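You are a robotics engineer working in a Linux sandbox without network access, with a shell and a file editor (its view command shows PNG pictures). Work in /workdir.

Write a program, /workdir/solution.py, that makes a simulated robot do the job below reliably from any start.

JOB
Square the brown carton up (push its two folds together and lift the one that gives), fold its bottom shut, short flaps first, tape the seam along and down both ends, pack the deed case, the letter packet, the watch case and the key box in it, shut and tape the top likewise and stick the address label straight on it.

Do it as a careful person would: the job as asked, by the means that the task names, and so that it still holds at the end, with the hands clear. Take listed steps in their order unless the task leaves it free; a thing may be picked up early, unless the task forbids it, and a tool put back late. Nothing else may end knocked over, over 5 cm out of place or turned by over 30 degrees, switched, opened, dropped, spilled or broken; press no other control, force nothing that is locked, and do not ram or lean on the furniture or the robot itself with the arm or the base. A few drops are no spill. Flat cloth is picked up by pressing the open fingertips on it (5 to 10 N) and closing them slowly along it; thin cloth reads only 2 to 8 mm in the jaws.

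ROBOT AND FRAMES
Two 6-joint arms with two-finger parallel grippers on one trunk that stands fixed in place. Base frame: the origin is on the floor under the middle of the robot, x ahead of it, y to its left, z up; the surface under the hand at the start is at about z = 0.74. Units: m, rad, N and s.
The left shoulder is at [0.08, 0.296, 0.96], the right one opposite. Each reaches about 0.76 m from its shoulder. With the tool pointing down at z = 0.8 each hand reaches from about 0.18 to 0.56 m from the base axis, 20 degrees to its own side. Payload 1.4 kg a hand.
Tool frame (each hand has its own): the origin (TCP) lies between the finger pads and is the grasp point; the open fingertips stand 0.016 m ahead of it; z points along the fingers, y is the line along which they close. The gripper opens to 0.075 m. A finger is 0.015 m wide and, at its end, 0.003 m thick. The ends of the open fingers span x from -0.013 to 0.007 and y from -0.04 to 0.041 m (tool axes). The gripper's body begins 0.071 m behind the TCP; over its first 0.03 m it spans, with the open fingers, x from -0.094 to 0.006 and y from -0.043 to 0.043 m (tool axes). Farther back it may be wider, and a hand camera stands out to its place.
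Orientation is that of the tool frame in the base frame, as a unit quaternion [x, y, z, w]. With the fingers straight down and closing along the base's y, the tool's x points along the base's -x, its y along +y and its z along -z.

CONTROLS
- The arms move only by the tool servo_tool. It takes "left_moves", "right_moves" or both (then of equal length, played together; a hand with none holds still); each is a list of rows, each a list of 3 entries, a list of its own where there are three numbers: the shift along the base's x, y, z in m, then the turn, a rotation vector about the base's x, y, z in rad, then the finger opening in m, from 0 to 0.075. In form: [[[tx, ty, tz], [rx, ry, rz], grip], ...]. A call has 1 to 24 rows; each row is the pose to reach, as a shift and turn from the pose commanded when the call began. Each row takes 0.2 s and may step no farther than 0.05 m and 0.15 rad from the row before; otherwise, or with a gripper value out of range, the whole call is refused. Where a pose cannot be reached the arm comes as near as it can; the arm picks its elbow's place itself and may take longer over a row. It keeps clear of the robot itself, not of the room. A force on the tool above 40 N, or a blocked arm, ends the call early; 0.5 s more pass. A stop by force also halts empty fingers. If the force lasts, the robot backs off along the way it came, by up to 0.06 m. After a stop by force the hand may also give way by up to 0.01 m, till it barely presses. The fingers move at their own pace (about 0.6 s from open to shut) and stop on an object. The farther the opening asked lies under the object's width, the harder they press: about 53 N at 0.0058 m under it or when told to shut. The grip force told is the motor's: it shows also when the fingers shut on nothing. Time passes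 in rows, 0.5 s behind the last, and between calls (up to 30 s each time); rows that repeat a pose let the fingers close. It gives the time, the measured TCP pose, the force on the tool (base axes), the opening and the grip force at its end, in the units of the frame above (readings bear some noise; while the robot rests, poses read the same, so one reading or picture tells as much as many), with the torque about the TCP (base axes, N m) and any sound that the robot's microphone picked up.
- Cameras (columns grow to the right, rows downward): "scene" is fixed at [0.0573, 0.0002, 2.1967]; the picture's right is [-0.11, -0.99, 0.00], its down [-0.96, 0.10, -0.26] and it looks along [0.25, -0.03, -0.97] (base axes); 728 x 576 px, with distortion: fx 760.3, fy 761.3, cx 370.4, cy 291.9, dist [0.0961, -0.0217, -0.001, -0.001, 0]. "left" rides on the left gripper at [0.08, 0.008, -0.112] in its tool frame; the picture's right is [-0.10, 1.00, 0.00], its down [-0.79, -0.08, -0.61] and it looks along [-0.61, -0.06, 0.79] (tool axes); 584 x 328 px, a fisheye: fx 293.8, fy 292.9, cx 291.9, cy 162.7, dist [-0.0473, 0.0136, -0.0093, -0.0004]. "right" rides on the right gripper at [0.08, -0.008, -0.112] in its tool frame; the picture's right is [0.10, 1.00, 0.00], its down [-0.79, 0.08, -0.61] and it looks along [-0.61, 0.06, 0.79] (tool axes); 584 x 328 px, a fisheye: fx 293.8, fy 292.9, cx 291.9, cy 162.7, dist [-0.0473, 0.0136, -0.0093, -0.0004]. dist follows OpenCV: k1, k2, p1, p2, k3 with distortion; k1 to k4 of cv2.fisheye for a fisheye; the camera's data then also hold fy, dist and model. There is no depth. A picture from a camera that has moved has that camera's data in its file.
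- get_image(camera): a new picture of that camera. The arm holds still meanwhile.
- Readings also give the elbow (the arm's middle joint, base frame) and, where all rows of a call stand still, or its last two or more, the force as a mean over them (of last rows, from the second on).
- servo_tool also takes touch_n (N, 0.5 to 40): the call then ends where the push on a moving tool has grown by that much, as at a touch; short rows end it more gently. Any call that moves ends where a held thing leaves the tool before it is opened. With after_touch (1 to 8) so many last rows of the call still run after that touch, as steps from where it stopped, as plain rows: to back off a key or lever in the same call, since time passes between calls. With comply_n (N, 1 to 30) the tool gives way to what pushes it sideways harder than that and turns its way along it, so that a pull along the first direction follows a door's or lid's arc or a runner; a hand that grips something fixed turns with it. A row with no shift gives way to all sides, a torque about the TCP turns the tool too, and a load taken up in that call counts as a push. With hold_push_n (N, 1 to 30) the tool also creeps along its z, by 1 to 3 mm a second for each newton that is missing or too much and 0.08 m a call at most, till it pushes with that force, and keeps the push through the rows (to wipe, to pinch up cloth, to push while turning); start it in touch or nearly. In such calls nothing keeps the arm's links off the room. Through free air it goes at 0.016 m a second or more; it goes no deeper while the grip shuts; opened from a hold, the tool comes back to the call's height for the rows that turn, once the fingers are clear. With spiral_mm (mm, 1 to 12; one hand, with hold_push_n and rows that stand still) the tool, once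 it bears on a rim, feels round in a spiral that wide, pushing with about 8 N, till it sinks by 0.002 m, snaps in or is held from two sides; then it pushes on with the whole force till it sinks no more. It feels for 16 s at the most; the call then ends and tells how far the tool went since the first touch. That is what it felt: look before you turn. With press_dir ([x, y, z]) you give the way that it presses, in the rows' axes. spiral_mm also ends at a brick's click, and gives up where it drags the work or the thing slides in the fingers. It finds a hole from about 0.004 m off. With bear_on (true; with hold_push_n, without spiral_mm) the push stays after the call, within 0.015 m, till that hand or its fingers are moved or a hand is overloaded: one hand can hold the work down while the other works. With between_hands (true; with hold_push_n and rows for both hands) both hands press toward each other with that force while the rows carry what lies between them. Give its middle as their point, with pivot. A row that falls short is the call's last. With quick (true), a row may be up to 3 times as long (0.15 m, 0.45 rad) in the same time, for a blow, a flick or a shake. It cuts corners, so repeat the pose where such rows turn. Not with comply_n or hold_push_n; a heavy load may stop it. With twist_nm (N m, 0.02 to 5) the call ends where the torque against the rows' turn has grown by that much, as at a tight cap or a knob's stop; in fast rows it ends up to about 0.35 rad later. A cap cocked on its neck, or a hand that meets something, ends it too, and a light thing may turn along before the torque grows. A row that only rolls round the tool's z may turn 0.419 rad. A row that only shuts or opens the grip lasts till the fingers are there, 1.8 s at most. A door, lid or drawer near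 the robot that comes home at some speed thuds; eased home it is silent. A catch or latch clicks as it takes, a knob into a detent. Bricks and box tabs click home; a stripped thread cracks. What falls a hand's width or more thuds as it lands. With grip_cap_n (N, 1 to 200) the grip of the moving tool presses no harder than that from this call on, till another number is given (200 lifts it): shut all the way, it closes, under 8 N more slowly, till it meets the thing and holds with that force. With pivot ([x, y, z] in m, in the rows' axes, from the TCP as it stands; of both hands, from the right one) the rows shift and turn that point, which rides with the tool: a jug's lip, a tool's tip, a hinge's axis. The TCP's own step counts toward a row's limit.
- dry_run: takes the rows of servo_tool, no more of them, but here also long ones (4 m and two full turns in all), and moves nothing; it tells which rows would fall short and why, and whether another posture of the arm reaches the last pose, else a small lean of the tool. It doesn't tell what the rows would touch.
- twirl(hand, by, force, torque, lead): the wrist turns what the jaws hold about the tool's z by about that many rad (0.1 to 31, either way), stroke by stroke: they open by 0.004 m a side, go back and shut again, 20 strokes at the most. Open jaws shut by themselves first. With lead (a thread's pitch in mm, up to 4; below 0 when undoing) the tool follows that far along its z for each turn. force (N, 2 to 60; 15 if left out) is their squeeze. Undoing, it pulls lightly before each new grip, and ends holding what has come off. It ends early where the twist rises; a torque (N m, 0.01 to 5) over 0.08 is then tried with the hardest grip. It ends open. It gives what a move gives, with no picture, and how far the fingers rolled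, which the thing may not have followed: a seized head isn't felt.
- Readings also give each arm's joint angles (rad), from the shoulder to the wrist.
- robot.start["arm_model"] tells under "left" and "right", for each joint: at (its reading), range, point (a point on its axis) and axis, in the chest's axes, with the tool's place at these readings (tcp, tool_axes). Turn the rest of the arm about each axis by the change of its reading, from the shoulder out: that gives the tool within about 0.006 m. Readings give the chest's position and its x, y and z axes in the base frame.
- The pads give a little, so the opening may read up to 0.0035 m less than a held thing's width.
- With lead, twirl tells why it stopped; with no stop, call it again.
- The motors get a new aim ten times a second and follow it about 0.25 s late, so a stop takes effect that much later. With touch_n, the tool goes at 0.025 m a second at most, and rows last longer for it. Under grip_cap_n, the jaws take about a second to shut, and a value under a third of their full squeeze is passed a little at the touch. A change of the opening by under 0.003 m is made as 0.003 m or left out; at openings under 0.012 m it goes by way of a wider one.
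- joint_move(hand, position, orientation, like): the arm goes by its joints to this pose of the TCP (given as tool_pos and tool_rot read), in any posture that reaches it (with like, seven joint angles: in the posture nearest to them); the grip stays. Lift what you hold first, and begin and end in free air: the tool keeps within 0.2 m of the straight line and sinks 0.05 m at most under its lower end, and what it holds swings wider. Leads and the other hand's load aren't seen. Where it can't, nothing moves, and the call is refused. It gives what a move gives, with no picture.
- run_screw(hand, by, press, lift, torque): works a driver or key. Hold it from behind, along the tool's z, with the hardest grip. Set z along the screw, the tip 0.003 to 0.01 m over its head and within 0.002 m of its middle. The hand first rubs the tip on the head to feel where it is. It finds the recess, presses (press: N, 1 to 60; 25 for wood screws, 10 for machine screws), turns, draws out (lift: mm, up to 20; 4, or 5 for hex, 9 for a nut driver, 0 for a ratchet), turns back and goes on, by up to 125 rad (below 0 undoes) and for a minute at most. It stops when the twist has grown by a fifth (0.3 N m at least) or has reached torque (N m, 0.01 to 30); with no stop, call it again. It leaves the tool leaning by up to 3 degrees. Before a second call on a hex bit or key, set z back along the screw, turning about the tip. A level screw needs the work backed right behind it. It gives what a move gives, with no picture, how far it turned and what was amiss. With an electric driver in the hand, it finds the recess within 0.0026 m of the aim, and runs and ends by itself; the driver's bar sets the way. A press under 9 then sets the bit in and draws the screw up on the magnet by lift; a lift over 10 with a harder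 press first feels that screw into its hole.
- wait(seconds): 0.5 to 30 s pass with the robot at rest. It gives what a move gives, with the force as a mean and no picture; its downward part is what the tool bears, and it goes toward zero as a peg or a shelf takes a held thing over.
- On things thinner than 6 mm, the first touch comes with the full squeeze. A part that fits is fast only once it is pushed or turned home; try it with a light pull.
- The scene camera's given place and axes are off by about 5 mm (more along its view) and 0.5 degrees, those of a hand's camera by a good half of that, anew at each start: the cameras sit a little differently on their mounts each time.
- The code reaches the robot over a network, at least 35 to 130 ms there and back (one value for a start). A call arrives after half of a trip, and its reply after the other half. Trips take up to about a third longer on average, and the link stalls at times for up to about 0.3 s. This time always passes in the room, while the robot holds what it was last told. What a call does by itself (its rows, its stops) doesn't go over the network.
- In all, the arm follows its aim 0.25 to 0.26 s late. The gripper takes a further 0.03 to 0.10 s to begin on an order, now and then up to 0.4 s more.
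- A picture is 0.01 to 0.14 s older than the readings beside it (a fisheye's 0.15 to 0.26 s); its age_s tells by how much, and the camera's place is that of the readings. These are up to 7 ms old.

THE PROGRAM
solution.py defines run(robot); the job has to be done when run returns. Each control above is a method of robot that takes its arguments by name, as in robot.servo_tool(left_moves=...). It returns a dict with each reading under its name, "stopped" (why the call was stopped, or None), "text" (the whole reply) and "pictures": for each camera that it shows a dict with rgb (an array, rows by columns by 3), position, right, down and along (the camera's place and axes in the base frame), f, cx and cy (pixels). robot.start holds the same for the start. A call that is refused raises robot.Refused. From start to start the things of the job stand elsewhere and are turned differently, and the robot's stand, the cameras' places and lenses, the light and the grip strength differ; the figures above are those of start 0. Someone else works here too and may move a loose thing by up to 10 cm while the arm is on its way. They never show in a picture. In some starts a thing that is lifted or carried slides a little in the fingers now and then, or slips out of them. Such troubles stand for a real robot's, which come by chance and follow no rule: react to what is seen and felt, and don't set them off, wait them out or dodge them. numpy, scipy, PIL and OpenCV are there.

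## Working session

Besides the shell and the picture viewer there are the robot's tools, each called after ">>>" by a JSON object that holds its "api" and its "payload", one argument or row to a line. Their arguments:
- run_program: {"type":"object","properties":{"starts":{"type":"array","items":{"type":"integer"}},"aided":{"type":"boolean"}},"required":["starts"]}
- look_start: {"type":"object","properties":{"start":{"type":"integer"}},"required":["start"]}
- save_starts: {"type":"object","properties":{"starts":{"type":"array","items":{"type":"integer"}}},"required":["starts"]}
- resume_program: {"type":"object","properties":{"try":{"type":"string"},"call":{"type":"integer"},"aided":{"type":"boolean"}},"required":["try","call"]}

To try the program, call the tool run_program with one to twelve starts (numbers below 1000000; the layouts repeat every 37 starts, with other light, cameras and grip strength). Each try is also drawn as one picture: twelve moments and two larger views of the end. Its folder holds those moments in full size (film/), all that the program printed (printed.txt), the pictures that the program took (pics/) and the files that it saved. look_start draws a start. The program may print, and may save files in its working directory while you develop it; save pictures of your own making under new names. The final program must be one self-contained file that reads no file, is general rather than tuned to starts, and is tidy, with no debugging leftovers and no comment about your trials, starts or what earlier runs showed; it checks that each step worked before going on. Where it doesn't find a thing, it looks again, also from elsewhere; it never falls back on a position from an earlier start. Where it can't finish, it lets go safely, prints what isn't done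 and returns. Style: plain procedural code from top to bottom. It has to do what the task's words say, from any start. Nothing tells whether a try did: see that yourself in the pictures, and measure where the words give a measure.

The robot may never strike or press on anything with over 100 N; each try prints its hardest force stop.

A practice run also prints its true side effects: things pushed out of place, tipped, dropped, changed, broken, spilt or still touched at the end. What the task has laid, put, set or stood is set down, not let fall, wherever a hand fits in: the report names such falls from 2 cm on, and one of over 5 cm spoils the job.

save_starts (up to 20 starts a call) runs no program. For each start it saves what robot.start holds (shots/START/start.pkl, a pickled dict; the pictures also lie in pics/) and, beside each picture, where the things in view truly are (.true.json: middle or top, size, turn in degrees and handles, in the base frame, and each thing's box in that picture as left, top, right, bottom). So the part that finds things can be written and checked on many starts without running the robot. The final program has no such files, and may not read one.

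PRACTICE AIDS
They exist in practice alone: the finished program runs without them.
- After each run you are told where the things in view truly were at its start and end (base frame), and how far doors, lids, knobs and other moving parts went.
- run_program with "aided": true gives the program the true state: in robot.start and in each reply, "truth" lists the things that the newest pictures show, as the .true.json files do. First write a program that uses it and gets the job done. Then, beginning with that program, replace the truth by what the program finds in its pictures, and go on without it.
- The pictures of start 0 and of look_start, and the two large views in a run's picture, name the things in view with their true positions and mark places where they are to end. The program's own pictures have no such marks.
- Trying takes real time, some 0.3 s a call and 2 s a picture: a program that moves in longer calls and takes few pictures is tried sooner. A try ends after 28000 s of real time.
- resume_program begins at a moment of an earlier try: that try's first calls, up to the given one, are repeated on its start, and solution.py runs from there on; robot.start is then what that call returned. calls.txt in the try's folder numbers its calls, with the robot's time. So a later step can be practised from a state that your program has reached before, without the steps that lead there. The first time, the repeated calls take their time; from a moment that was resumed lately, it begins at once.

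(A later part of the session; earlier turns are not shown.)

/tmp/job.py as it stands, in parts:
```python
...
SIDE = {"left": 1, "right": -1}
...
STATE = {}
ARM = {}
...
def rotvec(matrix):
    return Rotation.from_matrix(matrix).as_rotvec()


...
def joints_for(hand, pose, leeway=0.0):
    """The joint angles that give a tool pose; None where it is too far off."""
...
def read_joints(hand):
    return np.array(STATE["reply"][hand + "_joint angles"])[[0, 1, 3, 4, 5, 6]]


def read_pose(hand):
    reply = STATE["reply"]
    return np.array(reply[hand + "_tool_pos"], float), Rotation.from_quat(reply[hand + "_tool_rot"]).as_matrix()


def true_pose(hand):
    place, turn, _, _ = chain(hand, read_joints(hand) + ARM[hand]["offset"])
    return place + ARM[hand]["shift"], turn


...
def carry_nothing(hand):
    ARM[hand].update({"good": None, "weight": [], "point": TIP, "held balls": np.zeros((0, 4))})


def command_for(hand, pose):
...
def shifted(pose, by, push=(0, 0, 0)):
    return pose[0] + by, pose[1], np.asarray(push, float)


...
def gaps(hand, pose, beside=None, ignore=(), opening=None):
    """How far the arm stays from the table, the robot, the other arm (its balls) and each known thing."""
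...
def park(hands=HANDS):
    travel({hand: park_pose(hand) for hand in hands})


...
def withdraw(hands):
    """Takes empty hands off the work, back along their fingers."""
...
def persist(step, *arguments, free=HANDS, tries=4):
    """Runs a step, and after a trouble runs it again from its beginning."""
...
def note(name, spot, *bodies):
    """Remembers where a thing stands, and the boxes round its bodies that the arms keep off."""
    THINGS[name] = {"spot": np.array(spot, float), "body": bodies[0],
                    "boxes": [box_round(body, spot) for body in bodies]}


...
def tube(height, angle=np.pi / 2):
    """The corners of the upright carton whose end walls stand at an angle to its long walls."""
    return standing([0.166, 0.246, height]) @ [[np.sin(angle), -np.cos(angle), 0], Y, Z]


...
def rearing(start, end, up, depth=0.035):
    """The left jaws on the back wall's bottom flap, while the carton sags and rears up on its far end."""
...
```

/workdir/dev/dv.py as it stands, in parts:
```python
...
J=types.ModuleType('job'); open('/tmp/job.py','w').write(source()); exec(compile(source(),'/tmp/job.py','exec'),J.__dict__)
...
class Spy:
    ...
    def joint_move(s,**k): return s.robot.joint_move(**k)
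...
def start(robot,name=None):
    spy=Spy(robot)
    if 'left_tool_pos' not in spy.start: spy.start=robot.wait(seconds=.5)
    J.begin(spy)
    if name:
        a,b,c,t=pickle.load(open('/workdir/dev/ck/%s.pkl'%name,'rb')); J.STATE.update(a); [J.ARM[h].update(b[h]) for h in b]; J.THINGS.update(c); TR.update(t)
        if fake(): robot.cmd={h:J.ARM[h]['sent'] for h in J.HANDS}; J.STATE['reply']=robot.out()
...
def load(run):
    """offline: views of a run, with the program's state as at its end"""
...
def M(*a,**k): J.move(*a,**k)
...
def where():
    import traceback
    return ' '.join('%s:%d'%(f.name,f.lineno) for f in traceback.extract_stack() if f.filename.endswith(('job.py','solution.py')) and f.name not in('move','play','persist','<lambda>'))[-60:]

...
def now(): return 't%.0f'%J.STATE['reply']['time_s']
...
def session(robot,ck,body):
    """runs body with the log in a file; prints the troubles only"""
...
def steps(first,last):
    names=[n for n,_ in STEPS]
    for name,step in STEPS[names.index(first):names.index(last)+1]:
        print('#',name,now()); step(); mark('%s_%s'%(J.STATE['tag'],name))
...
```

```bash
cd /workdir; cat > solution.py <<'E'
import sys; sys.path.insert(0,'/workdir/dev')
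from dv import *
from scipy.spatial.transform import Rotation
def body():
    s=J.STATE['reply']; print(s['text'][:900])
    def show(t):
        for h in J.HANDS:
            p,A=J.read_pose(h); c=J.ARM[h]['sent']; print(t,h,p,((p-c[0])*1000).round(1),deg(J.rotvec(A@c[1].T)).round(1),J.read_joints(h),J.joints_for(h,(p,A)),J.STATE['reply'][h+'_force'])
    show('a')
    for h in J.HANDS:
        p,A=J.read_pose(h)
        try:
            r=J.STATE['robot'].joint_move(hand=h,position=p.tolist(),orientation=Rotation.from_matrix(A).as_quat().tolist(),like=J.STATE['reply'][h+'_joint angles']); J.STATE['reply']=r; print(r['stopped'],r['text'][:200],r['time_s'])
        except J.STATE['robot'].Refused as e: print('refused',e)
    show('b')
def run(robot): session(robot,None,body); print(open('log.txt').read())
E
```

```text
(no output)
```

>>> {"api": "resume_program", "payload": {
  "try": "162_start193",
  "call": 248,
  "aided": true
}}

```text
start 193: the program ran to its end; ended at 413 s after 3 calls; force stops 1, the hardest at 40 N; side effects: none; picture: runs/164_start193/film.png
truly, at the start (base frame, m): deed case middle [0.641, -0.36, 0.758], turned -175.0 degrees; brown carton inside top [0.451, 0.209, 0.823], turned -103.0 degrees; letter packet middle [0.402, 0.409, 0.752], turned -43.0 degrees; watch case middle [0.617, 0.595, 0.756], turned -44.0 degrees; key box middle [0.425, 0.534, 0.753], turned -173.0 degrees; address label middle [0.694, 0.437, 0.815], turned -107.0 degrees; brown carton back bottom flap middle [0.37, 0.064, 0.751], turned to 0.0 degrees (shut 90.0, open 0.0); brown carton left bottom flap middle [0.419, 0.258, 0.748], turned to 0.0 degrees (shut 90.0, open 0.0); brown carton front bottom flap middle [0.406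, 0.22, 0.742], turned to 0.0 degrees (shut 90.0, open 0.0); brown carton left wall middle [0.504, 0.238, 0.748], turned to 2.0 degrees (shut 90.0, open 0.0); brown carton back wall middle [0.459, 0.043, 0.751], turned to 178.0 degrees (shut 90.0, open 0.0); brown carton left top flap middle [0.589, 0.218, 0.748], turned to 0.0 degrees (shut 90.0, open 0.0); brown carton back top flap middle [0.548, 0.023, 0.751], turned to 0.0 degrees (shut 90.0, open 0.0); brown carton front top flap middle [0.584, 0.178, 0.742], turned to 0.0 degrees (shut 90.0, open 0.0); label feeder middle [0.718, 0.43, 0.777], turned -107.0 degrees; red tape gun middle [0.558, -0.172, 0.769], turned 12.0 degrees
truly, at the end (base frame, m): brown carton middle [0.381, -0.081, 0.871], turned -44.0 degrees; deed case middle [0.39, -0.427, 0.758], turned -107.0 degrees; brown carton inside top [0.437, -0.022, 0.916], turned -44.0 degrees; letter packet middle [0.402, 0.409, 0.752], turned -43.0 degrees; watch case middle [0.617, 0.595, 0.756], turned -44.0 degrees; key box middle [0.425, 0.534, 0.753], turned -173.0 degrees; address label middle [0.694, 0.437, 0.815], turned -107.0 degrees; brown carton back bottom flap middle [0.47, 0.004, 0.922], turned to 90.3 degrees (shut 90.0, open 0.0); brown carton back wall middle [0.498, 0.033, 0.871], turned to 91.9 degrees (shut 90.0, open 0.0); brown carton left bottom flap middle [0.38, 0.031, 0.918], turned to 90.0 degrees (shut 90.0, open 0.0); brown carton front bottom flap middle [0.409, -0.052, 0.922], turned to 90.3 degrees (shut 90.0, open 0.0); brown carton right bottom flap middle [0.499, -0.08, 0.912], turned to 98.8 degrees (shut 90.0, open 0.0); brown carton left wall middle [0.352, 0.061, 0.871], turned to 88.1 degrees (shut 90.0, open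 0.0); brown carton right wall middle [0.527, -0.109, 0.871], turned to 88.1 degrees (shut 90.0, open 0.0); brown carton back top flap middle [0.498, 0.032, 0.78], turned to 0.9 degrees (shut 90.0, open 0.0); brown carton left top flap middle [0.351, 0.061, 0.784], turned to -1.1 degrees (shut 90.0, open 0.0)
truly, parts that move: brown carton back bottom flap turns from 90 (shut) to 0 (open) degrees: 0 at the start, -2.8 to 90.4 on the way, 90.3 at the end; brown carton left bottom flap turns from 90 (shut) to 0 (open) degrees: 0 at the start, -10.6 to 99.1 on the way, 90 at the end; brown carton front bottom flap turns from 90 (shut) to 0 (open) degrees: 0 at the start, -0.5 to 90.3 on the way, 90.3 at the end; brown carton left wall turns from 90 (shut) to 0 (open) degrees: 2 at the start, 2 to 92.4 on the way, 88.1 at the end; brown carton back wall turns from 90 (shut) to 0 (open) degrees: 178 at the start, 87.6 to 178 on the way, 91.9 at the end; brown carton left top flap turns from 90 (shut) to 0 (open) degrees: 0 at the start, -1.1 to 0 on the way, -1.1 at the end; brown carton back top flap turns from 90 (shut) to 0 (open) degrees: 0 at the start, 0 to 11.4 on the way, 0.9 at the end; brown carton front top flap turns from 90 (shut) to 0 (open) degrees: 0 at the start, -3.5 to 2.9 on the way, 0.9 at the end
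# END t413

taken
a left [0.51  0.133 1.02 ] [0. 0. 0.] [0. 0. 0.] [ 0.108  0.632  1.012  1.11   0.649 -0.628] [ 0.109  0.631  1.015  1.106  0.65  -0.627] [0.1, -0.4, -0.2]
a right [0.49  0.023 1.002] [0. 0. 0.] [0. 0. 0.] [0.77  1.059 0.188 1.496 2.206 1.08 ] [0.77  0.985 0.342 1.416 2.207 1.078] [0.1, 0.0, -1.2]
None time_s: 412.5
left_tool_pos: [0.5107, 0.1325, 1.0211]
left_tool_rot: [0.397, 0.788, -0.377, 0.28]
left_force: [1.3, -0.2, 0.5]
left_ft_torque: [0.03, 0.0, 0.0]
left_gripper_width: 0.0
left_gripper_for 412.5
None time_s: 413.4
left_tool_pos: [0.5106, 0.1326, 1.0206]
left_tool_rot: [0.396, 0.789, -0.377, 0.279]
left_force: [0.3, 0.1, 0.3]
left_ft_torque: [-0.02, 0.01, 0.01]
left_gripper_width: 0.0
left_gripper_ 413.4
b left [0.511 0.133 1.021] [ 0.3 -0.7  0.2] [0. 0. 0.] [ 0.11   0.634  1.011  1.108  0.649 -0.627] [ 0.11   0.633  1.012  1.106  0.65  -0.624] [0.3, 0.1, 0.3]
b right [0.489 0.021 0.999] [-1.  -1.4 -3.8] [-0.7  0.7 -0.2] [0.77  1.056 0.209 1.496 2.206 1.079] None [0.5, -0.6, -0.4]
# END t413
```

```bash
cd /workdir; sed -n '238,264p' runs/162_start193/calls.txt | tr '\n' ';' | sed 's/ s servo_tool/s/g; s/ s get_image/ I/g'
```

```text
238 399.2s;239 400.4s;240 403.2s;241 405.3 s wait;242 406.0s;243 407.6s;244 409.7s;245 409.8 I;246 410.8s;247 411.6s;248 411.6 I;249 413.3s;250 414.0s;251 414.1 I;252 414.9s;253 414.9 I;254 416.4s;255 417.5 s wait;256 417.5 I;257 418.7s;258 419.7 s wait;259 419.8 I;260 419.8 I;261 421.9 s wait;262 422.7s;263 424.0s;264 425.1s;
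```

```bash
cd /workdir; cat > solution.py <<'E'
import sys; sys.path.insert(0,'/workdir/dev')
from dv import *
from scipy.spatial.transform import Rotation
def body():
    def show(t):
        for h in J.HANDS:
            p,A=J.read_pose(h); c=J.ARM[h]['sent']; print(t,now(),h,p,((p-c[0])*1000).round(1),deg(J.rotvec(A@c[1].T)).round(1),J.read_joints(h),J.STATE['reply'][h+'_force'])
    J.note('carton',[.43,-.026,rad(46)],J.tube(J.ONE_END_SHUT))
    rb=J.STATE['robot'].robot
    def txt(r): print(r['stopped'],'|',[l for l in r['text'].split('\n') if not l.startswith(('time_s','left_','right_','chest'))])
    print(J.STATE['robot'].start.get('arm_model',{}).get('right'))
    old=J.send
    def send(rows,o):
        try: return old(rows,o)
        finally: print({h:len(r) for h,r in rows.items()}); txt(J.STATE['reply']); show('s')
    J.send=send
    try: M({h:[J.shifted(J.ARM[h]['aim'],-.04*J.SIDE[h]*Y),J.shifted(J.ARM[h]['aim'],-.04*J.SIDE[h]*Y-.05*X)] for h in J.HANDS},.01)
    except J.Trouble as e: print(e)
    try: J.park()
    except J.Trouble as e: print(e)
def run(robot): session(robot,None,body); print(open('log.txt').read())
E
```

```text
(no output)
```

>>> {"api": "resume_program", "payload": {
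  "try": "162_start193",
  "call": 248,
  "aided": true
}}

```text
start 193: the program ran to its end; ended at 417 s after 2 calls; force stops 0; side effects: none; picture: runs/165_start193/film.png
truly, at the start (base frame, m): deed case middle [0.641, -0.36, 0.758], turned -175.0 degrees; brown carton inside top [0.451, 0.209, 0.823], turned -103.0 degrees; letter packet middle [0.402, 0.409, 0.752], turned -43.0 degrees; watch case middle [0.617, 0.595, 0.756], turned -44.0 degrees; key box middle [0.425, 0.534, 0.753], turned -173.0 degrees; address label middle [0.694, 0.437, 0.815], turned -107.0 degrees; brown carton back bottom flap middle [0.37, 0.064, 0.751], turned to 0.0 degrees (shut 90.0, open 0.0); brown carton left bottom flap middle [0.419, 0.258, 0.748], turned to 0.0 degrees (shut 90.0, open 0.0); brown carton front bottom flap middle [0.406, 0.22, 0.742], turned to 0.0 degrees (shut 90.0, open 0.0); brown carton left wall middle [0.504, 0.238, 0.748], turned to 2.0 degrees (shut 90.0, open 0.0); brown carton back wall middle [0.459, 0.043, 0.751], turned to 178.0 degrees (shut 90.0, open 0.0); brown carton left top flap middle [0.589, 0.218, 0.748], turned to 0.0 degrees (shut 90.0, open 0.0); brown carton back top flap middle [0.548, 0.023, 0.751], turned to 0.0 degrees (shut 90.0, open 0.0); brown carton front top flap middle [0.584, 0.178, 0.742], turned to 0.0 degrees (shut 90.0, open 0.0); label feeder middle [0.718, 0.43, 0.777], turned -107.0 degrees; red tape gun middle [0.558, -0.172, 0.769], turned 12.0 degrees
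truly, at the end (base frame, m): brown carton middle [0.381, -0.081, 0.871], turned -44.0 degrees; deed case middle [0.39, -0.427, 0.758], turned -107.0 degrees; brown carton inside top [0.437, -0.022, 0.916], turned -44.0 degrees; letter packet middle [0.402, 0.409, 0.752], turned -43.0 degrees; watch case middle [0.617, 0.595, 0.756], turned -44.0 degrees; key box middle [0.425, 0.534, 0.753], turned -173.0 degrees; address label middle [0.694, 0.437, 0.815], turned -107.0 degrees
truly, parts that move: brown carton back bottom flap turns from 90 (shut) to 0 (open) degrees: 0 at the start, 0 to 90.3 on the way, 90.3 at the end; brown carton left bottom flap turns from 90 (shut) to 0 (open) degrees: 0 at the start, 0 to 90 on the way, 90 at the end; brown carton front bottom flap turns from 90 (shut) to 0 (open) degrees: 0 at the start, 0 to 90.3 on the way, 90.3 at the end; brown carton left wall turns from 90 (shut) to 0 (open) degrees: 2 at the start, 2 to 88.1 on the way, 88.1 at the end; brown carton back wall turns from 90 (shut) to 0 (open) degrees: 178 at the start, 91.9 to 178 on the way, 91.9 at the end; brown carton left top flap turns from 90 (shut) to 0 (open) degrees: 0 at the start, -1.1 to 0 on the way, -1.1 at the end; brown carton back top flap turns from 90 (shut) to 0 (open) degrees: 0 at the start, 0 to 0.9 on the way, 0.9 at the end; brown carton front top flap turns from 90 (shut) to 0 (open) degrees: 0 at the start, 0 to 0 on the way, 0 at the end
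# END t417

{'at': [0.92782, 0.61575, 0.0, 1.11369, 1.4104, 1.57289, 0.92555], 'range': [[-2.58309, 3.01942], [-1.53589, 2.05949], [0.0, 0.0], [0.03491, 3.05433], [-1.53589, 1.53589], [0.03491, 3.10669], [-2.05949, 2.05949]], 'point': [[0.06, -0.3, -0.0409], [0.072, -0.284, 0.0], [0.072, -0.284, 0.0], [0.1634, -0.1619, 0.2155], [0.3141, 0.0393, 0.236], [0.3379, 0.071, 0.1621], [0.3143, 0.0394, 0.1267]], 'axis': [[0.0, 0.0, 1.0], [-0.8003, 0.5995, 0.0], [0.0, 0.0, 0.0], [-0.8003, 0.5995, 0.0], [-0.8003, 0.5995, 0.0], [-0.5995, -0.8003, -0.0018], [0.0027, 0.0002, -1.0]], 'slides': [False, False, False, False, False, False, False], 'tcp': [0.2707, 0.0393, -0.0044], 'tool_axes': [[-1.0, -0.0024, -0.0027], [-0.0024, 1.0, 0.0002], [0.0027, 0.0002, -1.0]]}
   WARN {('r', 'ik'): (-1.0, 0, 10)} run:21 body:17
a place is out of the right arm's reach
{'left': 23, 'right': 23}
None | ["left joints allow a turn about the tool's z of: [2.269, -2.094]", "right joints allow a turn about the tool's z of: [2.094, -2.269]", 'stops so far: 3, the hardest at 40 N']
s t417 left [0.144 0.516 1.011] [ 0.5  1.3 -2.6] [-0.4 -0.2  0. ] [-1.204 -0.241  1.902  1.192  1.564 -0.002] [0.2, 0.2, 0.3]
s t417 right [ 0.144 -0.513  1.015] [0.6 2.2 1.2] [-0.2 -0.4 -0.6] [-1.197 -0.262  1.904  1.201  1.569  0.014] [0.4, -0.7, 0.6]
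# END t417
```

```bash
cd /workdir; cat > solution.py <<'E'
import sys; sys.path.insert(0,'/workdir/dev')
from dv import *
def body():
    old=J.send
    def send(rows,o):
        try: return old(rows,o)
        finally:
          if J.STATE['reply']['time_s']>360:
            print('   sent',now(),{h[0]:len(r) for h,r in rows.items()},where()[-50:-9],*['%s %s %s %s'%(h[0],((J.read_pose(h)[0]-J.ARM[h]['sent'][0])*1000).round().astype(int),round(deg(np.linalg.norm(J.rotvec(J.read_pose(h)[1]@J.ARM[h]['sent'][1].T)))),J.read_joints(h).round(2)) for h in J.HANDS])
    J.send=send
    steps('look_round','tape1')
def run(robot): session(robot,None,body)
E
```

```text
(no output)
```

>>> {"api": "run_program", "payload": {
  "starts": [193],
  "aided": true
}}

```text
start 193: the program ran to its end; ended at 487 s after 279 calls; force stops 0; side effects: none; picture: runs/166_start193/film.png
truly, at the start (base frame, m): deed case middle [0.641, -0.36, 0.758], turned -175.0 degrees; brown carton inside top [0.451, 0.209, 0.823], turned -103.0 degrees; letter packet middle [0.402, 0.409, 0.752], turned -43.0 degrees; watch case middle [0.617, 0.595, 0.756], turned -44.0 degrees; key box middle [0.425, 0.534, 0.753], turned -173.0 degrees; address label middle [0.694, 0.437, 0.815], turned -107.0 degrees; brown carton back bottom flap middle [0.37, 0.064, 0.751], turned to 0.0 degrees (shut 90.0, open 0.0); brown carton left bottom flap middle [0.419, 0.258, 0.748], turned to 0.0 degrees (shut 90.0, open 0.0); brown carton front bottom flap middle [0.406, 0.22, 0.742], turned to 0.0 degrees (shut 90.0, open 0.0); brown carton left wall middle [0.504, 0.238, 0.748], turned to 2.0 degrees (shut 90.0, open 0.0); brown carton back wall middle [0.459, 0.043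, 0.751], turned to 178.0 degrees (shut 90.0, open 0.0); brown carton left top flap middle [0.589, 0.218, 0.748], turned to 0.0 degrees (shut 90.0, open 0.0); brown carton back top flap middle [0.548, 0.023, 0.751], turned to 0.0 degrees (shut 90.0, open 0.0); brown carton front top flap middle [0.584, 0.178, 0.742], turned to 0.0 degrees (shut 90.0, open 0.0); label feeder middle [0.718, 0.43, 0.777], turned -107.0 degrees; red tape gun middle [0.558, -0.172, 0.769], turned 12.0 degrees
truly, at the end (base frame, m): brown carton middle [0.503, -0.005, 0.871], turned 91.0 degrees; deed case middle [0.39, -0.426, 0.758], turned -108.0 degrees; brown carton inside top [0.421, -0.006, 0.916], turned 91.0 degrees; letter packet middle [0.402, 0.409, 0.752], turned -43.0 degrees; watch case middle [0.617, 0.595, 0.756], turned -44.0 degrees; key box middle [0.425, 0.534, 0.753], turned -173.0 degrees; address label middle [0.694, 0.437, 0.815], turned -107.0 degrees; brown carton left wall middle [0.423, -0.125, 0.871], turned to 88.3 degrees (shut 90.0, open 0.0); brown carton left bottom flap middle [0.423, -0.085, 0.918], turned to 90.0 degrees (shut 90.0, open 0.0); brown carton left top flap middle [0.423, -0.126, 0.784], turned to -0.8 degrees (shut 90.0, open 0.0); brown carton front bottom flap middle [0.462, -0.005, 0.922], turned to 90.3 degrees (shut 90.0, open 0.0); brown carton back bottom flap middle [0.38, -0.002, 0.922], turned to 90.3 degrees (shut 90.0, open 0.0); brown carton back wall middle [0.339, -0.002, 0.871], turned to 91.7 degrees (shut 90.0, open 0.0); brown carton front top flap middle [0.503, -0.005, 0.78], turned to 0.2 degrees (shut 90.0, open 0.0); brown carton back top flap middle [0.34, -0.002, 0.78], turned to 0.6 degrees (shut 90.0, open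 0.0); red tape gun middle [0.503, -0.406, 0.769], turned 58.0 degrees
truly, parts that move: brown carton back bottom flap turns from 90 (shut) to 0 (open) degrees: 0 at the start, -2.7 to 90.3 on the way, 90.3 at the end; brown carton left bottom flap turns from 90 (shut) to 0 (open) degrees: 0 at the start, -10.5 to 99.7 on the way, 90 at the end; brown carton front bottom flap turns from 90 (shut) to 0 (open) degrees: 0 at the start, -0.4 to 90.3 on the way, 90.3 at the end; brown carton left wall turns from 90 (shut) to 0 (open) degrees: 2 at the start, 2 to 92.8 on the way, 88.3 at the end; brown carton back wall turns from 90 (shut) to 0 (open) degrees: 178 at the start, 87.2 to 178 on the way, 91.7 at the end; brown carton left top flap turns from 90 (shut) to 0 (open) degrees: 0 at the start, -0.8 to 0 on the way, -0.8 at the end; brown carton back top flap turns from 90 (shut) to 0 (open) degrees: 0 at the start, 0 to 1.3 on the way, 0.6 at the end; brown carton front top flap turns from 90 (shut) to 0 (open) degrees: 0 at the start, -4.5 to 1.5 on the way, 0.2 at the end
# END t487
```

```bash
cd /workdir; grep -A12 'carton t36[0-9]' runs/166_start193/log.txt | grep 'sent\|carton' | head -12 | sed 's/ \+/ /g' | cut -c1-230; cat > solution.py <<'E'
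import sys; sys.path.insert(0,'/workdir/dev')
from dv import *
def body():
    old=J.send
    def send(rows,o):
        try: return old(rows,o)
        finally:
            print('   sent',now(),{h[0]:len(r) for h,r in rows.items()},where()[-40:-9],*['%s %s %s %s'%(h[0],((J.read_pose(h)[0]-J.ARM[h]['sent'][0])*1000).round().astype(int),round(deg(np.linalg.norm(J.rotvec(J.read_pose(h)[1]@J.ARM[h]['sent'][1].T)))),J.read_joints(h).round(2)) for h in J.HANDS])
    J.send=send
    print(J.STATE['reply']['text'])
    for h in J.HANDS: J.carry_nothing(h); J.ARM[h].update(sent=J.read_pose(h),aim=J.true_pose(h),opening=0)
    J.note('carton',[.455,0,.8],J.tube(J.ONE_END_SHUT))
    J.withdraw(J.HANDS)
    J.persist(J.turn_to, J.STATE["work spot"] + np.pi * Z, J.ONE_END_SHUT,tries=3)
def run(robot): session(robot,'166_193_bottom',body)
E
```

```text
 carton t363 90 [ 0.427 0. -0.061] 0.87 [ 0.829 0.884 9.605 200. ] true ([0.428, -0.002, 0.916], -93.0) lb 90 rb 99 fb 90 bb 90
 sent t367 {'l': 19, 'r': 19} pe_seam:1840 turn_to:1257 carry_carton:12 l [ -9 18 -18] 6 [ 0.41 -0.04 2.32 0.09 1.49 0.75] r [ 16 -15 -5] 6 [ 0.16 0.38 1.92 0.13 0.9 -0.04]
 sent t372 {'l': 18, 'r': 18} pe_seam:1840 turn_to:1257 carry_carton:12 l [ 0 -1 -1] 0 [ 0.72 -0.27 2.32 0.42 1.97 1.33] r [-1 -1 0] 0 [ 0.12 1.2 0.39 1.42 0.66 -0.64]
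 carton t372 90 [ 0.455 -0.001 0.821] 0.92 [ 0.9 0.845 8.172 200. ] true ([0.456, -0.004, 0.916], -43.0) lb 90 rb 99 fb 90 bb 90
 sent t373 {'l': 1, 'r': 1} n_to:1257 carry_carton:1217 set_opening:2 l [ 0 -1 -1] 0 [ 0.72 -0.27 2.32 0.42 1.97 1.33] r [-1 -1 -1] 0 [ 0.12 1.2 0.39 1.42 0.66 -0.64]
 sent t376 {'l': 15} 0 turn_to:1257 carry_carton:1218 travel:3 l [0 0 1] 1 [ 0.2 0.73 1.15 0.78 0.69 -0.5 ] r [-1 -1 -1] 0 [ 0.12 1.2 0.4 1.41 0.66 -0.64]
 sent t380 {'r': 16} 0 turn_to:1257 carry_carton:1218 travel:3 l [0 0 1] 1 [ 0.2 0.73 1.15 0.78 0.69 -0.5 ] r [0 0 0] 0 [ 0.82 -0.09 2.29 0.22 2.29 1.17]
 carton t380 90 [ 0.453 -0.001 0.831] 0.94 [ 0.917 0.85 7.11 200. ] true ([0.456, -0.004, 0.916], -43.0) lb 90 rb 99 fb 90 bb 90 bt 1
 sent t385 {'l': 22, 'r': 22} pe_seam:1840 turn_to:1257 carry_carton:12 l [ 3 18 -13] 6 [ 0.4 0.15 2.28 -0.27 1.35 0.36] r [ 5 -17 -9] 6 [ 0.35 0.2 2.22 -0.19 1.3 0.36]
 sent t390 {'l': 21, 'r': 21} pe_seam:1840 turn_to:1257 carry_carton:12 l [ 0 -1 -1] 0 [ 0.91 -0.07 2.26 0.26 2.36 1.26] r [0 0 0] 0 [ 0.18 0.87 0.9 1.03 0.68 -0.55]
 carton t390 90 [0.456 0. 2.397] 0.92 [ 0.559 0.539 6.085 200. ] true ([0.456, -0.004, 0.916], 47.0) lb 90 rb 99 fb 90 bb 90 bt 1
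 sent t391 {'l': 1, 'r': 1} n_to:1257 carry_carton:1217 set_opening:2 l [ 0 -1 -1] 0 [ 0.91 -0.07 2.26 0.26 2.36 1.26] r [0 0 1] 0 [ 0.18 0.87 0.89 1.03 0.68 -0.55]
```

>>> {"api": "resume_program", "payload": {
  "try": "162_start193",
  "call": 221,
  "aided": true
}}

```text
start 193: the program ran to its end; ended at 411 s after 33 calls; force stops 2, the hardest at 40 N; side effects: none; picture: runs/167_start193/film.png
truly, at the start (base frame, m): deed case middle [0.641, -0.36, 0.758], turned -175.0 degrees; brown carton inside top [0.451, 0.209, 0.823], turned -103.0 degrees; letter packet middle [0.402, 0.409, 0.752], turned -43.0 degrees; watch case middle [0.617, 0.595, 0.756], turned -44.0 degrees; key box middle [0.425, 0.534, 0.753], turned -173.0 degrees; address label middle [0.694, 0.437, 0.815], turned -107.0 degrees; brown carton back bottom flap middle [0.37, 0.064, 0.751], turned to 0.0 degrees (shut 90.0, open 0.0); brown carton left bottom flap middle [0.419, 0.258, 0.748], turned to 0.0 degrees (shut 90.0, open 0.0); brown carton front bottom flap middle [0.406, 0.22, 0.742], turned to 0.0 degrees (shut 90.0, open 0.0); brown carton left wall middle [0.504, 0.238, 0.748], turned to 2.0 degrees (shut 90.0, open 0.0); brown carton back wall middle [0.459, 0.043, 0.751], turned to 178.0 degrees (shut 90.0, open 0.0); brown carton left top flap middle [0.589, 0.218, 0.748], turned to 0.0 degrees (shut 90.0, open 0.0); brown carton back top flap middle [0.548, 0.023, 0.751], turned to 0.0 degrees (shut 90.0, open 0.0); brown carton front top flap middle [0.584, 0.178, 0.742], turned to 0.0 degrees (shut 90.0, open 0.0); label feeder middle [0.718, 0.43, 0.777], turned -107.0 degrees; red tape gun middle [0.558, -0.172, 0.769], turned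 12.0 degrees
truly, at the end (base frame, m): brown carton middle [0.371, -0.092, 0.871], turned -46.0 degrees; deed case middle [0.39, -0.427, 0.758], turned -107.0 degrees; brown carton inside top [0.43, -0.035, 0.916], turned -46.0 degrees; letter packet middle [0.402, 0.409, 0.752], turned -43.0 degrees; watch case middle [0.617, 0.595, 0.756], turned -44.0 degrees; key box middle [0.425, 0.534, 0.753], turned -173.0 degrees; address label middle [0.694, 0.437, 0.815], turned -107.0 degrees; brown carton back wall middle [0.492, 0.018, 0.871], turned to 91.9 degrees (shut 90.0, open 0.0); brown carton back bottom flap middle [0.463, -0.01, 0.922], turned to 90.2 degrees (shut 90.0, open 0.0); brown carton right bottom flap middle [0.49, -0.095, 0.912], turned to 98.9 degrees (shut 90.0, open 0.0); brown carton back top flap middle [0.491, 0.017, 0.78], turned to 3.1 degrees (shut 90.0, open 0.0); brown carton left bottom flap middle [0.374, 0.021, 0.918], turned to 90.0 degrees (shut 90.0, open 0.0); brown carton front bottom flap middle [0.401, -0.064, 0.922], turned to 90.2 degrees (shut 90.0, open 0.0); brown carton right wall middle [0.517, -0.124, 0.871], turned to 88.1 degrees (shut 90.0, open 0.0); brown carton left wall middle [0.347, 0.051, 0.871], turned to 88.1 degrees (shut 90.0, open 0.0); brown carton left top flap middle [0.346, 0.051, 0.784], turned to -1.3 degrees (shut 90.0, open 0.0)
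truly, parts that move: brown carton back bottom flap turns from 90 (shut) to 0 (open) degrees: 0 at the start, -2.8 to 90.4 on the way, 90.2 at the end; brown carton left bottom flap turns from 90 (shut) to 0 (open) degrees: 0 at the start, -10.6 to 99.1 on the way, 90 at the end; brown carton front bottom flap turns from 90 (shut) to 0 (open) degrees: 0 at the start, -0.5 to 90.3 on the way, 90.2 at the end; brown carton left wall turns from 90 (shut) to 0 (open) degrees: 2 at the start, 2 to 92.4 on the way, 88.1 at the end; brown carton back wall turns from 90 (shut) to 0 (open) degrees: 178 at the start, 87.6 to 178 on the way, 91.9 at the end; brown carton left top flap turns from 90 (shut) to 0 (open) degrees: 0 at the start, -1.3 to 0 on the way, -1.3 at the end; brown carton back top flap turns from 90 (shut) to 0 (open) degrees: 0 at the start, -2.9 to 17 on the way, 3.1 at the end; brown carton front top flap turns from 90 (shut) to 0 (open) degrees: 0 at the start, -3.5 to 2.9 on the way, 0.9 at the end
  !! t390 turn_to stopped in row 3 (right hand): the force on the tool passed its limit at 40 N (the readings are from after the stop); the commanded pose is no
  !! t401 turn_to stopped in row 5 (right hand): the force on the tool passed its limit at 40 N (the readings are from after the stop); the commanded pose is no
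  !! t411 turn_to stopped in row 2 (left hand): the arm was blocked (arm near the other arm); the commanded pose is now the measured one turn_to:1257 carry_cart
FAILED t411 Trouble('stopped in row 2 (left hand): the arm was blocked (arm near the other arm); the commanded pose is now the measured one') body:14 turn_to:12
```

```bash
cd /workdir; cat runs/167_start193/log.txt | sed 's/ \+/ /g' | cut -c1-250 | head -70
```

```text
time_s: 377.5
left_tool_pos: [0.5302, 0.0878, 0.946]
left_tool_rot: [0.397, 0.79, -0.379, 0.272]
left_force: [0.0, -0.5, -0.5]
left_ft_torque: [0.01, 0.04, -0.02]
left_gripper_width: 0.0
left_gripper_force: 42.0
left_joint angles: [0.199, 0.733, 0.0, 1.15, 0.787, 0.686, -0.508]
left_elbow: [0.2528, 0.261, 1.1561]
right_tool_pos: [0.5046, 0.0026, 0.9568]
right_tool_rot: [0.19, 0.93, -0.063, 0.309]
right_force: [5.7, 6.9, 4.2]
right_ft_torque: [0.02, 0.04, 0.02]
right_gripper_width: 0.0
right_gripper_force: 39.6
right_joint angles: [0.705, 1.183, 0.0, 0.103, 1.534, 2.136, 1.014]
right_elbow: [0.2611, -0.129, 1.06]
right joints allow a turn about the tool's z of: [0.0, 0.0]
chest position: [-0.0001, 0.0001, 0.9601]
chest axes: [[1.0, 0.0, 0.0], [0.0, 1.0, 0.0], [0.0, 0.0, 1.0]]
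stops so far: 1
stopped in row 16 (right hand): the arm was blocked; the commanded pose is now the measured one
 sent t381 {'l': 1} y:13 withdraw:432 set_opening:2 l [0 0 0] 0 [ 0.2 0.73 1.15 0.79 0.69 -0.51] r [0 0 0] 0 [0.7 1.18 0.1 1.53 2.14 1.01]
 sent t383 {'l': 7} run:15 body:13 withdraw:4 l [-1 1 0] 0 [ 0.07 0.74 0.82 1.27 0.64 -0.7 ] r [0 0 0] 0 [0.7 1.18 0.1 1.53 2.14 1.01]
 sent t385 {'r': 1} y:13 withdraw:432 set_opening:2 l [ 0 1 -1] 0 [ 0.07 0.74 0.82 1.27 0.64 -0.7 ] r [ 0 0 -1] 0 [0.7 1.18 0.11 1.53 2.14 1.01]
 carton t385 90 [ 0.454 -0. 0.812] 0.88 [ 0.628 0.614 6.403 200. ] true ([0.456, -0.002, 0.916], -43.0) lb 90 rb 99 fb 90 bb 90 bt 1
 sent t386 {'l': 1, 'r': 1} carry_carton:1217 set_opening:2 l [0 1 0] 0 [ 0.07 0.75 0.79 1.29 0.64 -0.71] r [ 0 0 -3] 0 [0.7 1.19 0.1 1.54 2.13 1.01]
 NOTE t386 right hand out of reach, approached as far as the arm can: row 1 (row 1: joint 4 at its end (1 is at the shoulder); short by 0.016 m and 0.087 rad)
 sent t386 {'l': 6, 'r': 6} 1257 carry_carton:1218 travel:3 l [-3 47 59] 0 [ 0.1 0.75 0.87 1.17 0.65 -0.66] r [139 87 8] 29 [0.7 1.19 0.1 1.54 2.13 1.01]
 carton t386 90 [ 0.454 -0. 0.812] 0.88 [ 0.629 0.616 6.349 200. ] true ([0.456, -0.002, 0.916], -43.0) lb 90 rb 99 fb 90 bb 90 bt 1
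 NOTE t389 right hand out of reach, approached as far as the arm can: row 7 (row 7: the arm can't take that pose from this posture; short by 0.004 m and 0.0 rad)
 sent t389 {'l': 22, 'r': 22} 14 turn_to:1257 carry_carton:12 l [75 54 40] 41 [ 0.14 0.65 1.21 0.89 0.66 -0.6 ] r [82 97 21] 52 [0.72 1.21 0.18 1.37 2.17 1.02]
 STOP t390 row 3 (right hand): 40 N 57 carry_carton:1220 send:6 send:226 l* [71. 51. 43.] F[-2.0, -0.1, -0.1]<-[2.4, 0.4, 0.0] r* [ 93. 102. 26.] F[1.2, 0.0, 3.4]<-[-2.7, 0.1, 10.0]
 sent t390 {'l': 21, 'r': 21} 14 turn_to:1257 carry_carton:12 l [0 0 0] 0 [ 0.15 0.56 1.35 0.74 0.68 -0.49] r [0 0 0] 0 [0.71 1.22 0.14 1.32 2.16 0.93]
 !! t390 turn_to stopped in row 3 (right hand): the force on the tool passed its limit at 40 N (the readings are from after the stop); the commanded pose is now the me turn_to:1257 carry_carton:1220 send:240
 sent t393 {'l': 1} y:14 withdraw:432 set_opening:2 l [-1 -1 0] 0 [ 0.15 0.56 1.35 0.74 0.68 -0.49] r [-1 -1 0] 0 [0.71 1.22 0.14 1.33 2.16 0.93]
 sent t395 {'l': 7} run:15 body:14 withdraw:4 l [0 0 0] 0 [ 0.01 0.56 1.02 1.23 0.64 -0.7 ] r [-1 -1 0] 0 [0.71 1.22 0.14 1.33 2.16 0.93]
 sent t396 {'r': 1} y:14 withdraw:432 set_opening:2 l [0 0 0] 0 [ 0.01 0.56 1.02 1.23 0.64 -0.7 ] r [5 5 9] 2 [0.71 1.22 0.16 1.3 2.17 0.93]
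 sent t397 {'r': 2} run:15 body:14 withdraw:4 l [0 0 0] 0 [ 0.01 0.56 1.02 1.23 0.64 -0.7 ] r [21 6 10] 7 [0.73 1.25 0.1 1.38 2.24 0.95]
 carton t397 90 [ 0.447 -0.018 0.824] 0.85 [ 0.632 0.612 6.15 200. ] true ([0.449, -0.02, 0.916], -43.0) lb 90 rb 99 fb 90 bb 90 lt -1 bt -3
 sent t398 {'l': 1, 'r': 1} carry_carton:1217 set_opening:2 l [0 0 0] 0 [ 0.01 0.56 1.02 1.23 0.64 -0.7 ] r [19 2 10] 6 [0.73 1.24 0.13 1.39 2.24 0.95]
 NOTE t399 right hand out of reach, approached as far as the arm can: row 1 (row 1: joint 3, 4 at its end (1 is at the shoulder); short by 0.014 m and 0.052 rad)
 sent t399 {'l': 9, 'r': 9} 1257 carry_carton:1218 travel:3 l [-22 97 90] 3 [ 0.03 0.57 1.04 1.19 0.64 -0.68] r [162 120 -6] 28 [0.73 1.25 0.08 1.43 2.22 0.96]
 carton t399 90 [ 0.445 -0.015 0.824] 0.82 [ 0.635 0.617 6.272 200. ] true ([0.446, -0.017, 0.916], -43.0) lb 90 rb 99 fb 90 bb 90 ft 2
 STOP t401 row 5 (right hand): 40 N 57 carry_carton:1220 send:6 send:226 l* [-25. 93. 78.] F[-1.0, -1.4, -0.6]<-[-0.6, 0.4, -0.8] r* [175. 125. -10.] F[3.0, 5.4, 2.9]<-[16.2, 20.6, 23.6]
 sent t401 {'l': 22, 'r': 22} 14 turn_to:1257 carry_carton:12 l [0 0 0] 0 [ 0.04 0.55 1.13 1.11 0.64 -0.66] r [0 0 0] 0 [0.73 1.25 0.12 1.35 2.26 0.97]
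 !! t401 turn_to stopped in row 5 (right hand): the force on the tool passed its limit at 40 N (the readings are from after the stop); the commanded pose is now the me turn_to:1257 carry_carton:1220 send:240
 sent t404 {'l': 1} y:14 withdraw:432 set_opening:2 l [0 0 0] 0 [ 0.04 0.55 1.13 1.11 0.64 -0.66] r [-2 -1 -1] 1 [0.73 1.25 0.12 1.36 2.26 0.97]
 sent t405 {'l': 2} run:15 body:14 withdraw:4 l [ 1 1 -1] 0 [-0.01 0.57 1. 1.28 0.63 -0.74] r [-2 -1 -1] 1 [0.73 1.25 0.12 1.36 2.26 0.97]
 sent t406 {'r': 1} y:14 withdraw:432 set_opening:2 l [ 1 2 -1] 0 [-0.01 0.57 1. 1.28 0.63 -0.74] r [ -6 -4 -13] 3 [0.73 1.29 0.09 1.4 2.24 0.96]
 carton t406 90 [ 0.429 -0.033 0.767] 0.77 [ 0.64 0.643 6.19 200. ] true ([0.43, -0.035, 0.916], -46.0) lb 90 rb 99 fb 90 bb 90 lt -1 bt 3
 sent t407 {'l': 1, 'r': 1} carry_carton:1217 set_opening:2 l [ 1 1 -1] 0 [-0.01 0.57 1. 1.28 0.63 -0.74] r [ -6 -3 -13] 3 [0.74 1.29 0.09 1.41 2.24 0.96]
 NOTE t408 right hand out of reach, approached as far as the arm can: row 1 (row 1: joint 3 at its end (1 is at the shoulder); short by 0.018 m and 0.052 rad)
 sent t408 {'r': 8} 1257 carry_carton:1218 travel:3 l [ 1 1 -1] 0 [-0.01 0.57 1. 1.28 0.63 -0.74] r [186 132 -14] 28 [0.74 1.25 0.1 1.41 2.24 0.98]
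 NOTE t409 left hand out of reach, approached as far as the arm can: row 3 (row 3: the arm would meet the other arm; short by 0.016 m and 0.017 rad)
 sent t409 {'l': 5} 1257 carry_carton:1218 travel:3 l [ 1 68 51] 3 [ 0.14 0.64 1.1 1.01 0.66 -0.61] r [186 132 -14] 29 [0.74 1.26 0.1 1.41 2.24 0.98]
 carton t409 90 [ 0.429 -0.033 0.765] 0.77 [ 0.642 0.644 6.27 200. ] true ([0.43, -0.035, 0.916], -46.0) lb 90 rb 99 fb 90 bb 90 lt -1 bt 3
 NOTE t410 left hand out of reach, approached as far as the arm can: row 2 (row 2: the arm would meet the other arm; short by 0.009 m and 0.0 rad)
 sent t410 {'l': 22, 'r': 22} 14 turn_to:1257 carry_carton:12 l [85 71 72] 40 [ 0.14 0.64 1.1 1.01 0.66 -0.61] r [ 95 114 13] 52 [0.74 1.26 0.11 1.4 2.24 0.98]
 STOP t411 row 2 (left hand): the arm was blocked (arm near the other arm) 57 carry_carton:1220 send:6 send:226 l* [84. 71. 71.] F[-0.7, -0.1, -1.2]<-[-0.8, -0.4, 0.3] r* [ 94. 112. 2.] F[4.0, 4.0, 2.6]<-[4.5, 7.2, 3.5]
 sent t411 {'l': 21, 'r': 21} 14 turn_to:1257 carry_carton:12 l [0 0 0] 0 [ 0.14 0.63 1.11 1. 0.66 -0.59] r [0 0 0] 0 [0.74 1.28 0.12 1.4 2.24 0.97]
 !! t411 turn_to stopped in row 2 (left hand): the arm was blocked (arm near the other arm); the commanded pose is now the measured one turn_to:1257 carry_carton:1220 send:240
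FAILED t411 Trouble('stopped in row 2 (left hand): the arm was blocked (arm near the other arm); the commanded pose is now the measured one') body:14 turn_to:1257 carry_carton:1220 move:280 play:38 play:261 send:6 send:240
end C [0.371, -0.092, 0.871] yaw -46.0 tilt 90 | I [0.43, -0.035, 0.916] | babo 90 | bato 3 | frbo 90 | lebo 90 | leto -1 | lewa 88 | ribo 99 | riwa 88
```

```bash
cd /workdir; grep -H 'out of reach' runs/1[0-6]*/log.txt | grep -v '^runs/16[457]' | sed 's/runs.//; s/.log.txt: *NOTE//; s/hand out of reach, approached as far as the arm can//; s/(1 is at the shoulder)//' | cut -c1-190 | tail -40; ls runs/1[0-6]*/log.txt | wc -l; grep -h 'out of reach' runs/0*/printed.txt | grep 'rows\|row [0-9]*, ' | cut -c1-220 | head -5
```

```text
134_start112 t197 left : row 1 (row 1: the arm would meet the other arm; short by 0.008 m and 0.035 rad)
134_start112 t197 right : row 1 (row 1: the arm would meet the other arm; short by 0.014 m and 0.07 rad)
134_start112 t198 left : row 1 (row 1: the arm would meet the other arm; short by 0.008 m and 0.035 rad)
134_start112 t198 right : row 1 (row 1: the arm would meet the other arm; short by 0.008 m and 0.035 rad)
142_start124/log.txt:  !! t714 tape_once the gun lies out of reach tape_once:1692 move_gun:1665 swing_gun:1583
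150_start148/log.txt:  !! t420 tape_once the gun lies out of reach tape_once:1727 move_gun:1689 swing_gun:1618
150_start148/log.txt:  !! t427 tape_once the gun lies out of reach tape_once:1727 move_gun:1689 swing_gun:1618
150_start148/log.txt:  !! t435 tape_once the gun lies out of reach tape_once:1727 move_gun:1689 swing_gun:1618
150_start148/log.txt:  !! t442 tape_once the gun lies out of reach tape_once:1727 move_gun:1689 swing_gun:1618
150_start148/log.txt:  !! t449 tape_once the gun lies out of reach tape_once:1727 move_gun:1689 swing_gun:1618
150_start148/log.txt:  !! t456 tape_once the gun lies out of reach tape_once:1727 move_gun:1689 swing_gun:1618
150_start148/log.txt:FAILED t456 Trouble('the gun lies out of reach') body:5 steps:243 tape_seam:1753 tape_once:1727 move_gun:1689 swing_gun:1618
151_start148/log.txt:  !! t513 tape_once the gun lies out of reach tape_once:1729 move_gun:1691 swing_gun:1620
151_start148/log.txt:  !! t520 tape_once the gun lies out of reach tape_once:1729 move_gun:1691 swing_gun:1620
151_start148/log.txt:FAILED t520 Trouble('the gun lies out of reach') body:4 tape_once:1729 move_gun:1691 swing_gun:1620
159_start176/log.txt:  !! t357 tape_once the gun lies out of reach tape_once:1731 move_gun:1704 swing_gun:1622
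159_start176/log.txt:  !! t363 tape_once the gun lies out of reach tape_once:1731 move_gun:1704 swing_gun:1622
159_start176/log.txt:  !! t370 tape_once the gun lies out of reach tape_once:1731 move_gun:1704 swing_gun:1622
159_start176/log.txt:  !! t375 tape_once the gun lies out of reach tape_once:1731 move_gun:1704 swing_gun:1622
159_start176/log.txt:  !! t381 tape_once the gun lies out of reach tape_once:1731 move_gun:1704 swing_gun:1622
159_start176/log.txt:  !! t387 tape_once the gun lies out of reach tape_once:1731 move_gun:1704 swing_gun:1622
159_start176/log.txt:FAILED t387 Trouble('the gun lies out of reach') body:5 steps:243 tape_seam:1754 tape_once:1731 move_gun:1704 swing_gun:1622
163_start190 t172 left : row 1 (row 1: the arm can't take that pose from this posture; short by 0.0 m and 0.07 rad)
152
```

```bash
cd /workdir; grep -H 'hand out of reach' runs/1[0-6]*/log.txt | grep -v '^runs/16[457]' | awk -F: '{c[$1]++} END{for(k in c) print k,c[k]}'; cat runs/*/printed.txt runs/1*/log.txt | grep 'hand out of reach' | sed 's/.*arm can: //' | grep -v '^row 1 ' | cut -c1-150 | sort | uniq | shuf -n 14 --random-source=solution.py; grep -H 'was blocked' runs/1[2-6]*/log.txt | grep STOP | grep -v '^runs/16[457]' | sed 's/runs.//; s/.log.txt: *STOP//' | cut -c1-150
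```

```text
runs/163_start190/log.txt 1
runs/134_start112/log.txt 4
row 4 (row 4: the arm would meet the other arm; short by 0.003 m and 0.052 rad)']
row 11 (row 11: joint 6 at its end (1 is at the shoulder); short by 0.016 m and 0.157 rad)']
row 7 (row 7: the arm can't take that pose from this posture; short by 0.004 m and 0.0 rad)
row 2 (row 2: the arm would meet the other arm; short by 0.004 m and 0.0 rad)
row 12 (row 12: the arm would meet the other arm; short by 0.028 m and 0.035 rad)
row 11 (row 11: the arm would meet the other arm; short by 0.004 m and 0.175 rad)']
row 2 (row 2: the arm would meet the other arm; short by 0.009 m and 0.0 rad)
row 6 (row 6: the arm would meet the other arm; short by 0.028 m and 0.122 rad)
row 11 (row 11: the arm would meet the robot's body; short by 0.009 m and 0.14 rad)"]
row 3 (row 3: the arm would meet the other arm; short by 0.007 m and 0.035 rad)
row 3 (row 3: the arm would meet the other arm; short by 0.016 m and 0.017 rad)
row 4 (row 4: the arm would meet the other arm; short by 0.003 m and 0.0 rad)
```

```bash
cd /workdir; cat > /tmp/t.py <<'E'
import sys; sys.path.insert(0,'/workdir/dev')
from dv import *
V=load('163_start190')[0]
start,end=np.array([.411,.036,-.03]),np.array([.4,-.03,.6])
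for up in (0,.45,.9,1.2,1.4,np.pi/2):
    p=J.rearing(start,end,up); print(round(up,2),J.joints_for(L,p),J.joints_for(L,J.command_for(L,p)),J.gaps(L,p,opening=.05)[:2])
p=J.shifted(J.rearing(start, end, np.pi / 2, -0.03), 0.05 * Y - 0.03 * X); print(J.joints_for(L,p))
E
python3 /tmp/t.py; grep -l 'left the tool.*and_up' runs/1[5-6]*/log.txt | wc -l; ls runs/1[5-6]*/log.txt | wc -l; grep -h 'left the tool' runs/1[5-6]*/log.txt | sed 's/.*left the tool//; s/ l\**  *\[.*//; s/:[0-9]*//g' | sort | uniq -c | sort -rn | head; sed -n '/# bottom/,$p' runs/163_start190/log.txt | sed -n 2,5p | cut -c1-200
```

```text
0 [ 0.994 -0.036  2.855 -0.796  1.723 -1.082] [ 1.036 -0.055  2.855 -0.827  1.767 -1.056] [0.118 0.017]
0.45 [ 0.984  0.206  2.23  -0.414  1.714 -1.087] [ 1.016  0.193  2.232 -0.454  1.75  -1.064] [0.178 0.083]
0.9 [ 0.946  0.412  1.518  0.294  1.743 -0.758] [ 0.974  0.398  1.524  0.252  1.775 -0.735] [0.235 0.078]
1.2 [ 0.829  0.592  1.057  0.715  1.603 -0.51 ] [ 0.855  0.572  1.075  0.666  1.632 -0.488] [0.23  0.073]
1.4 [ 0.731  0.637  0.99   0.802  1.478 -0.368] [ 0.757  0.613  1.015  0.749  1.507 -0.346] [0.228 0.071]
1.57 [ 0.64   0.597  1.165  0.707  1.36  -0.257] [ 0.665  0.573  1.188  0.654  1.388 -0.235] [0.225 0.073]
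[ 0.587  0.392  1.211  0.876  1.327 -0.3  ]
13
61
     12  and_up set_opening send
      4  ape_once take_gun send
      3  y pack pack_one send
      2  ut_on_table travel send
      2  move_gun take_gun send
      2  69 pack_one travel send
      2  5 tape_once travel send
      2  3 tape_once travel send
      1  quare_up stand_up send
      1  on_table put_good send
   > shut:1471 fold_short_flaps:1385 l[-7  6 -9] w0.003 t198 [0.8, -0.7, 3.9] [0.2, -0.3, -0.4] a [90.7] l[0.411, 0.129, 0.871] r[0.414, -0.115, 0.872] lb -11 bb 1 lt -1
   > fold_short_flaps:1386 fold_short_flap:1379 r[-2 -2  0] w0.003 t200 [-1.7, -1.1, 0.0] [-0.1, -1.0, 1.0] a [89.6] l[0.411, 0.127, 0.872] r[0.411, -0.117, 0.873] lb -11 rb 17 bb 1 lt -1
   > fold_short_flap:1380 push_flap:1361 r[  0 -10  -2] w0.031 l[ -7  10 -10] w0.003 t201 [0.2, 5.8, 9.7] [-0.2, -7.3, 0.0] a [89.1] l[0.412, 0.133, 0.871] r[0.414, -0.11, 0.881] lb -7 rb 19 bb 1 lt -
   > fold_short_flap:1380 push_flap:1366 r[ 1 -6 -3] w0.031 l[ -7   9 -10] w0.003 t202 [-0.3, 5.1, 1.0] [1.0, -5.1, 3.2] a [89.0] l[0.411, 0.133, 0.871] r[0.414, -0.11, 0.881] lb -7 rb 23 bb 1 lt -1
```

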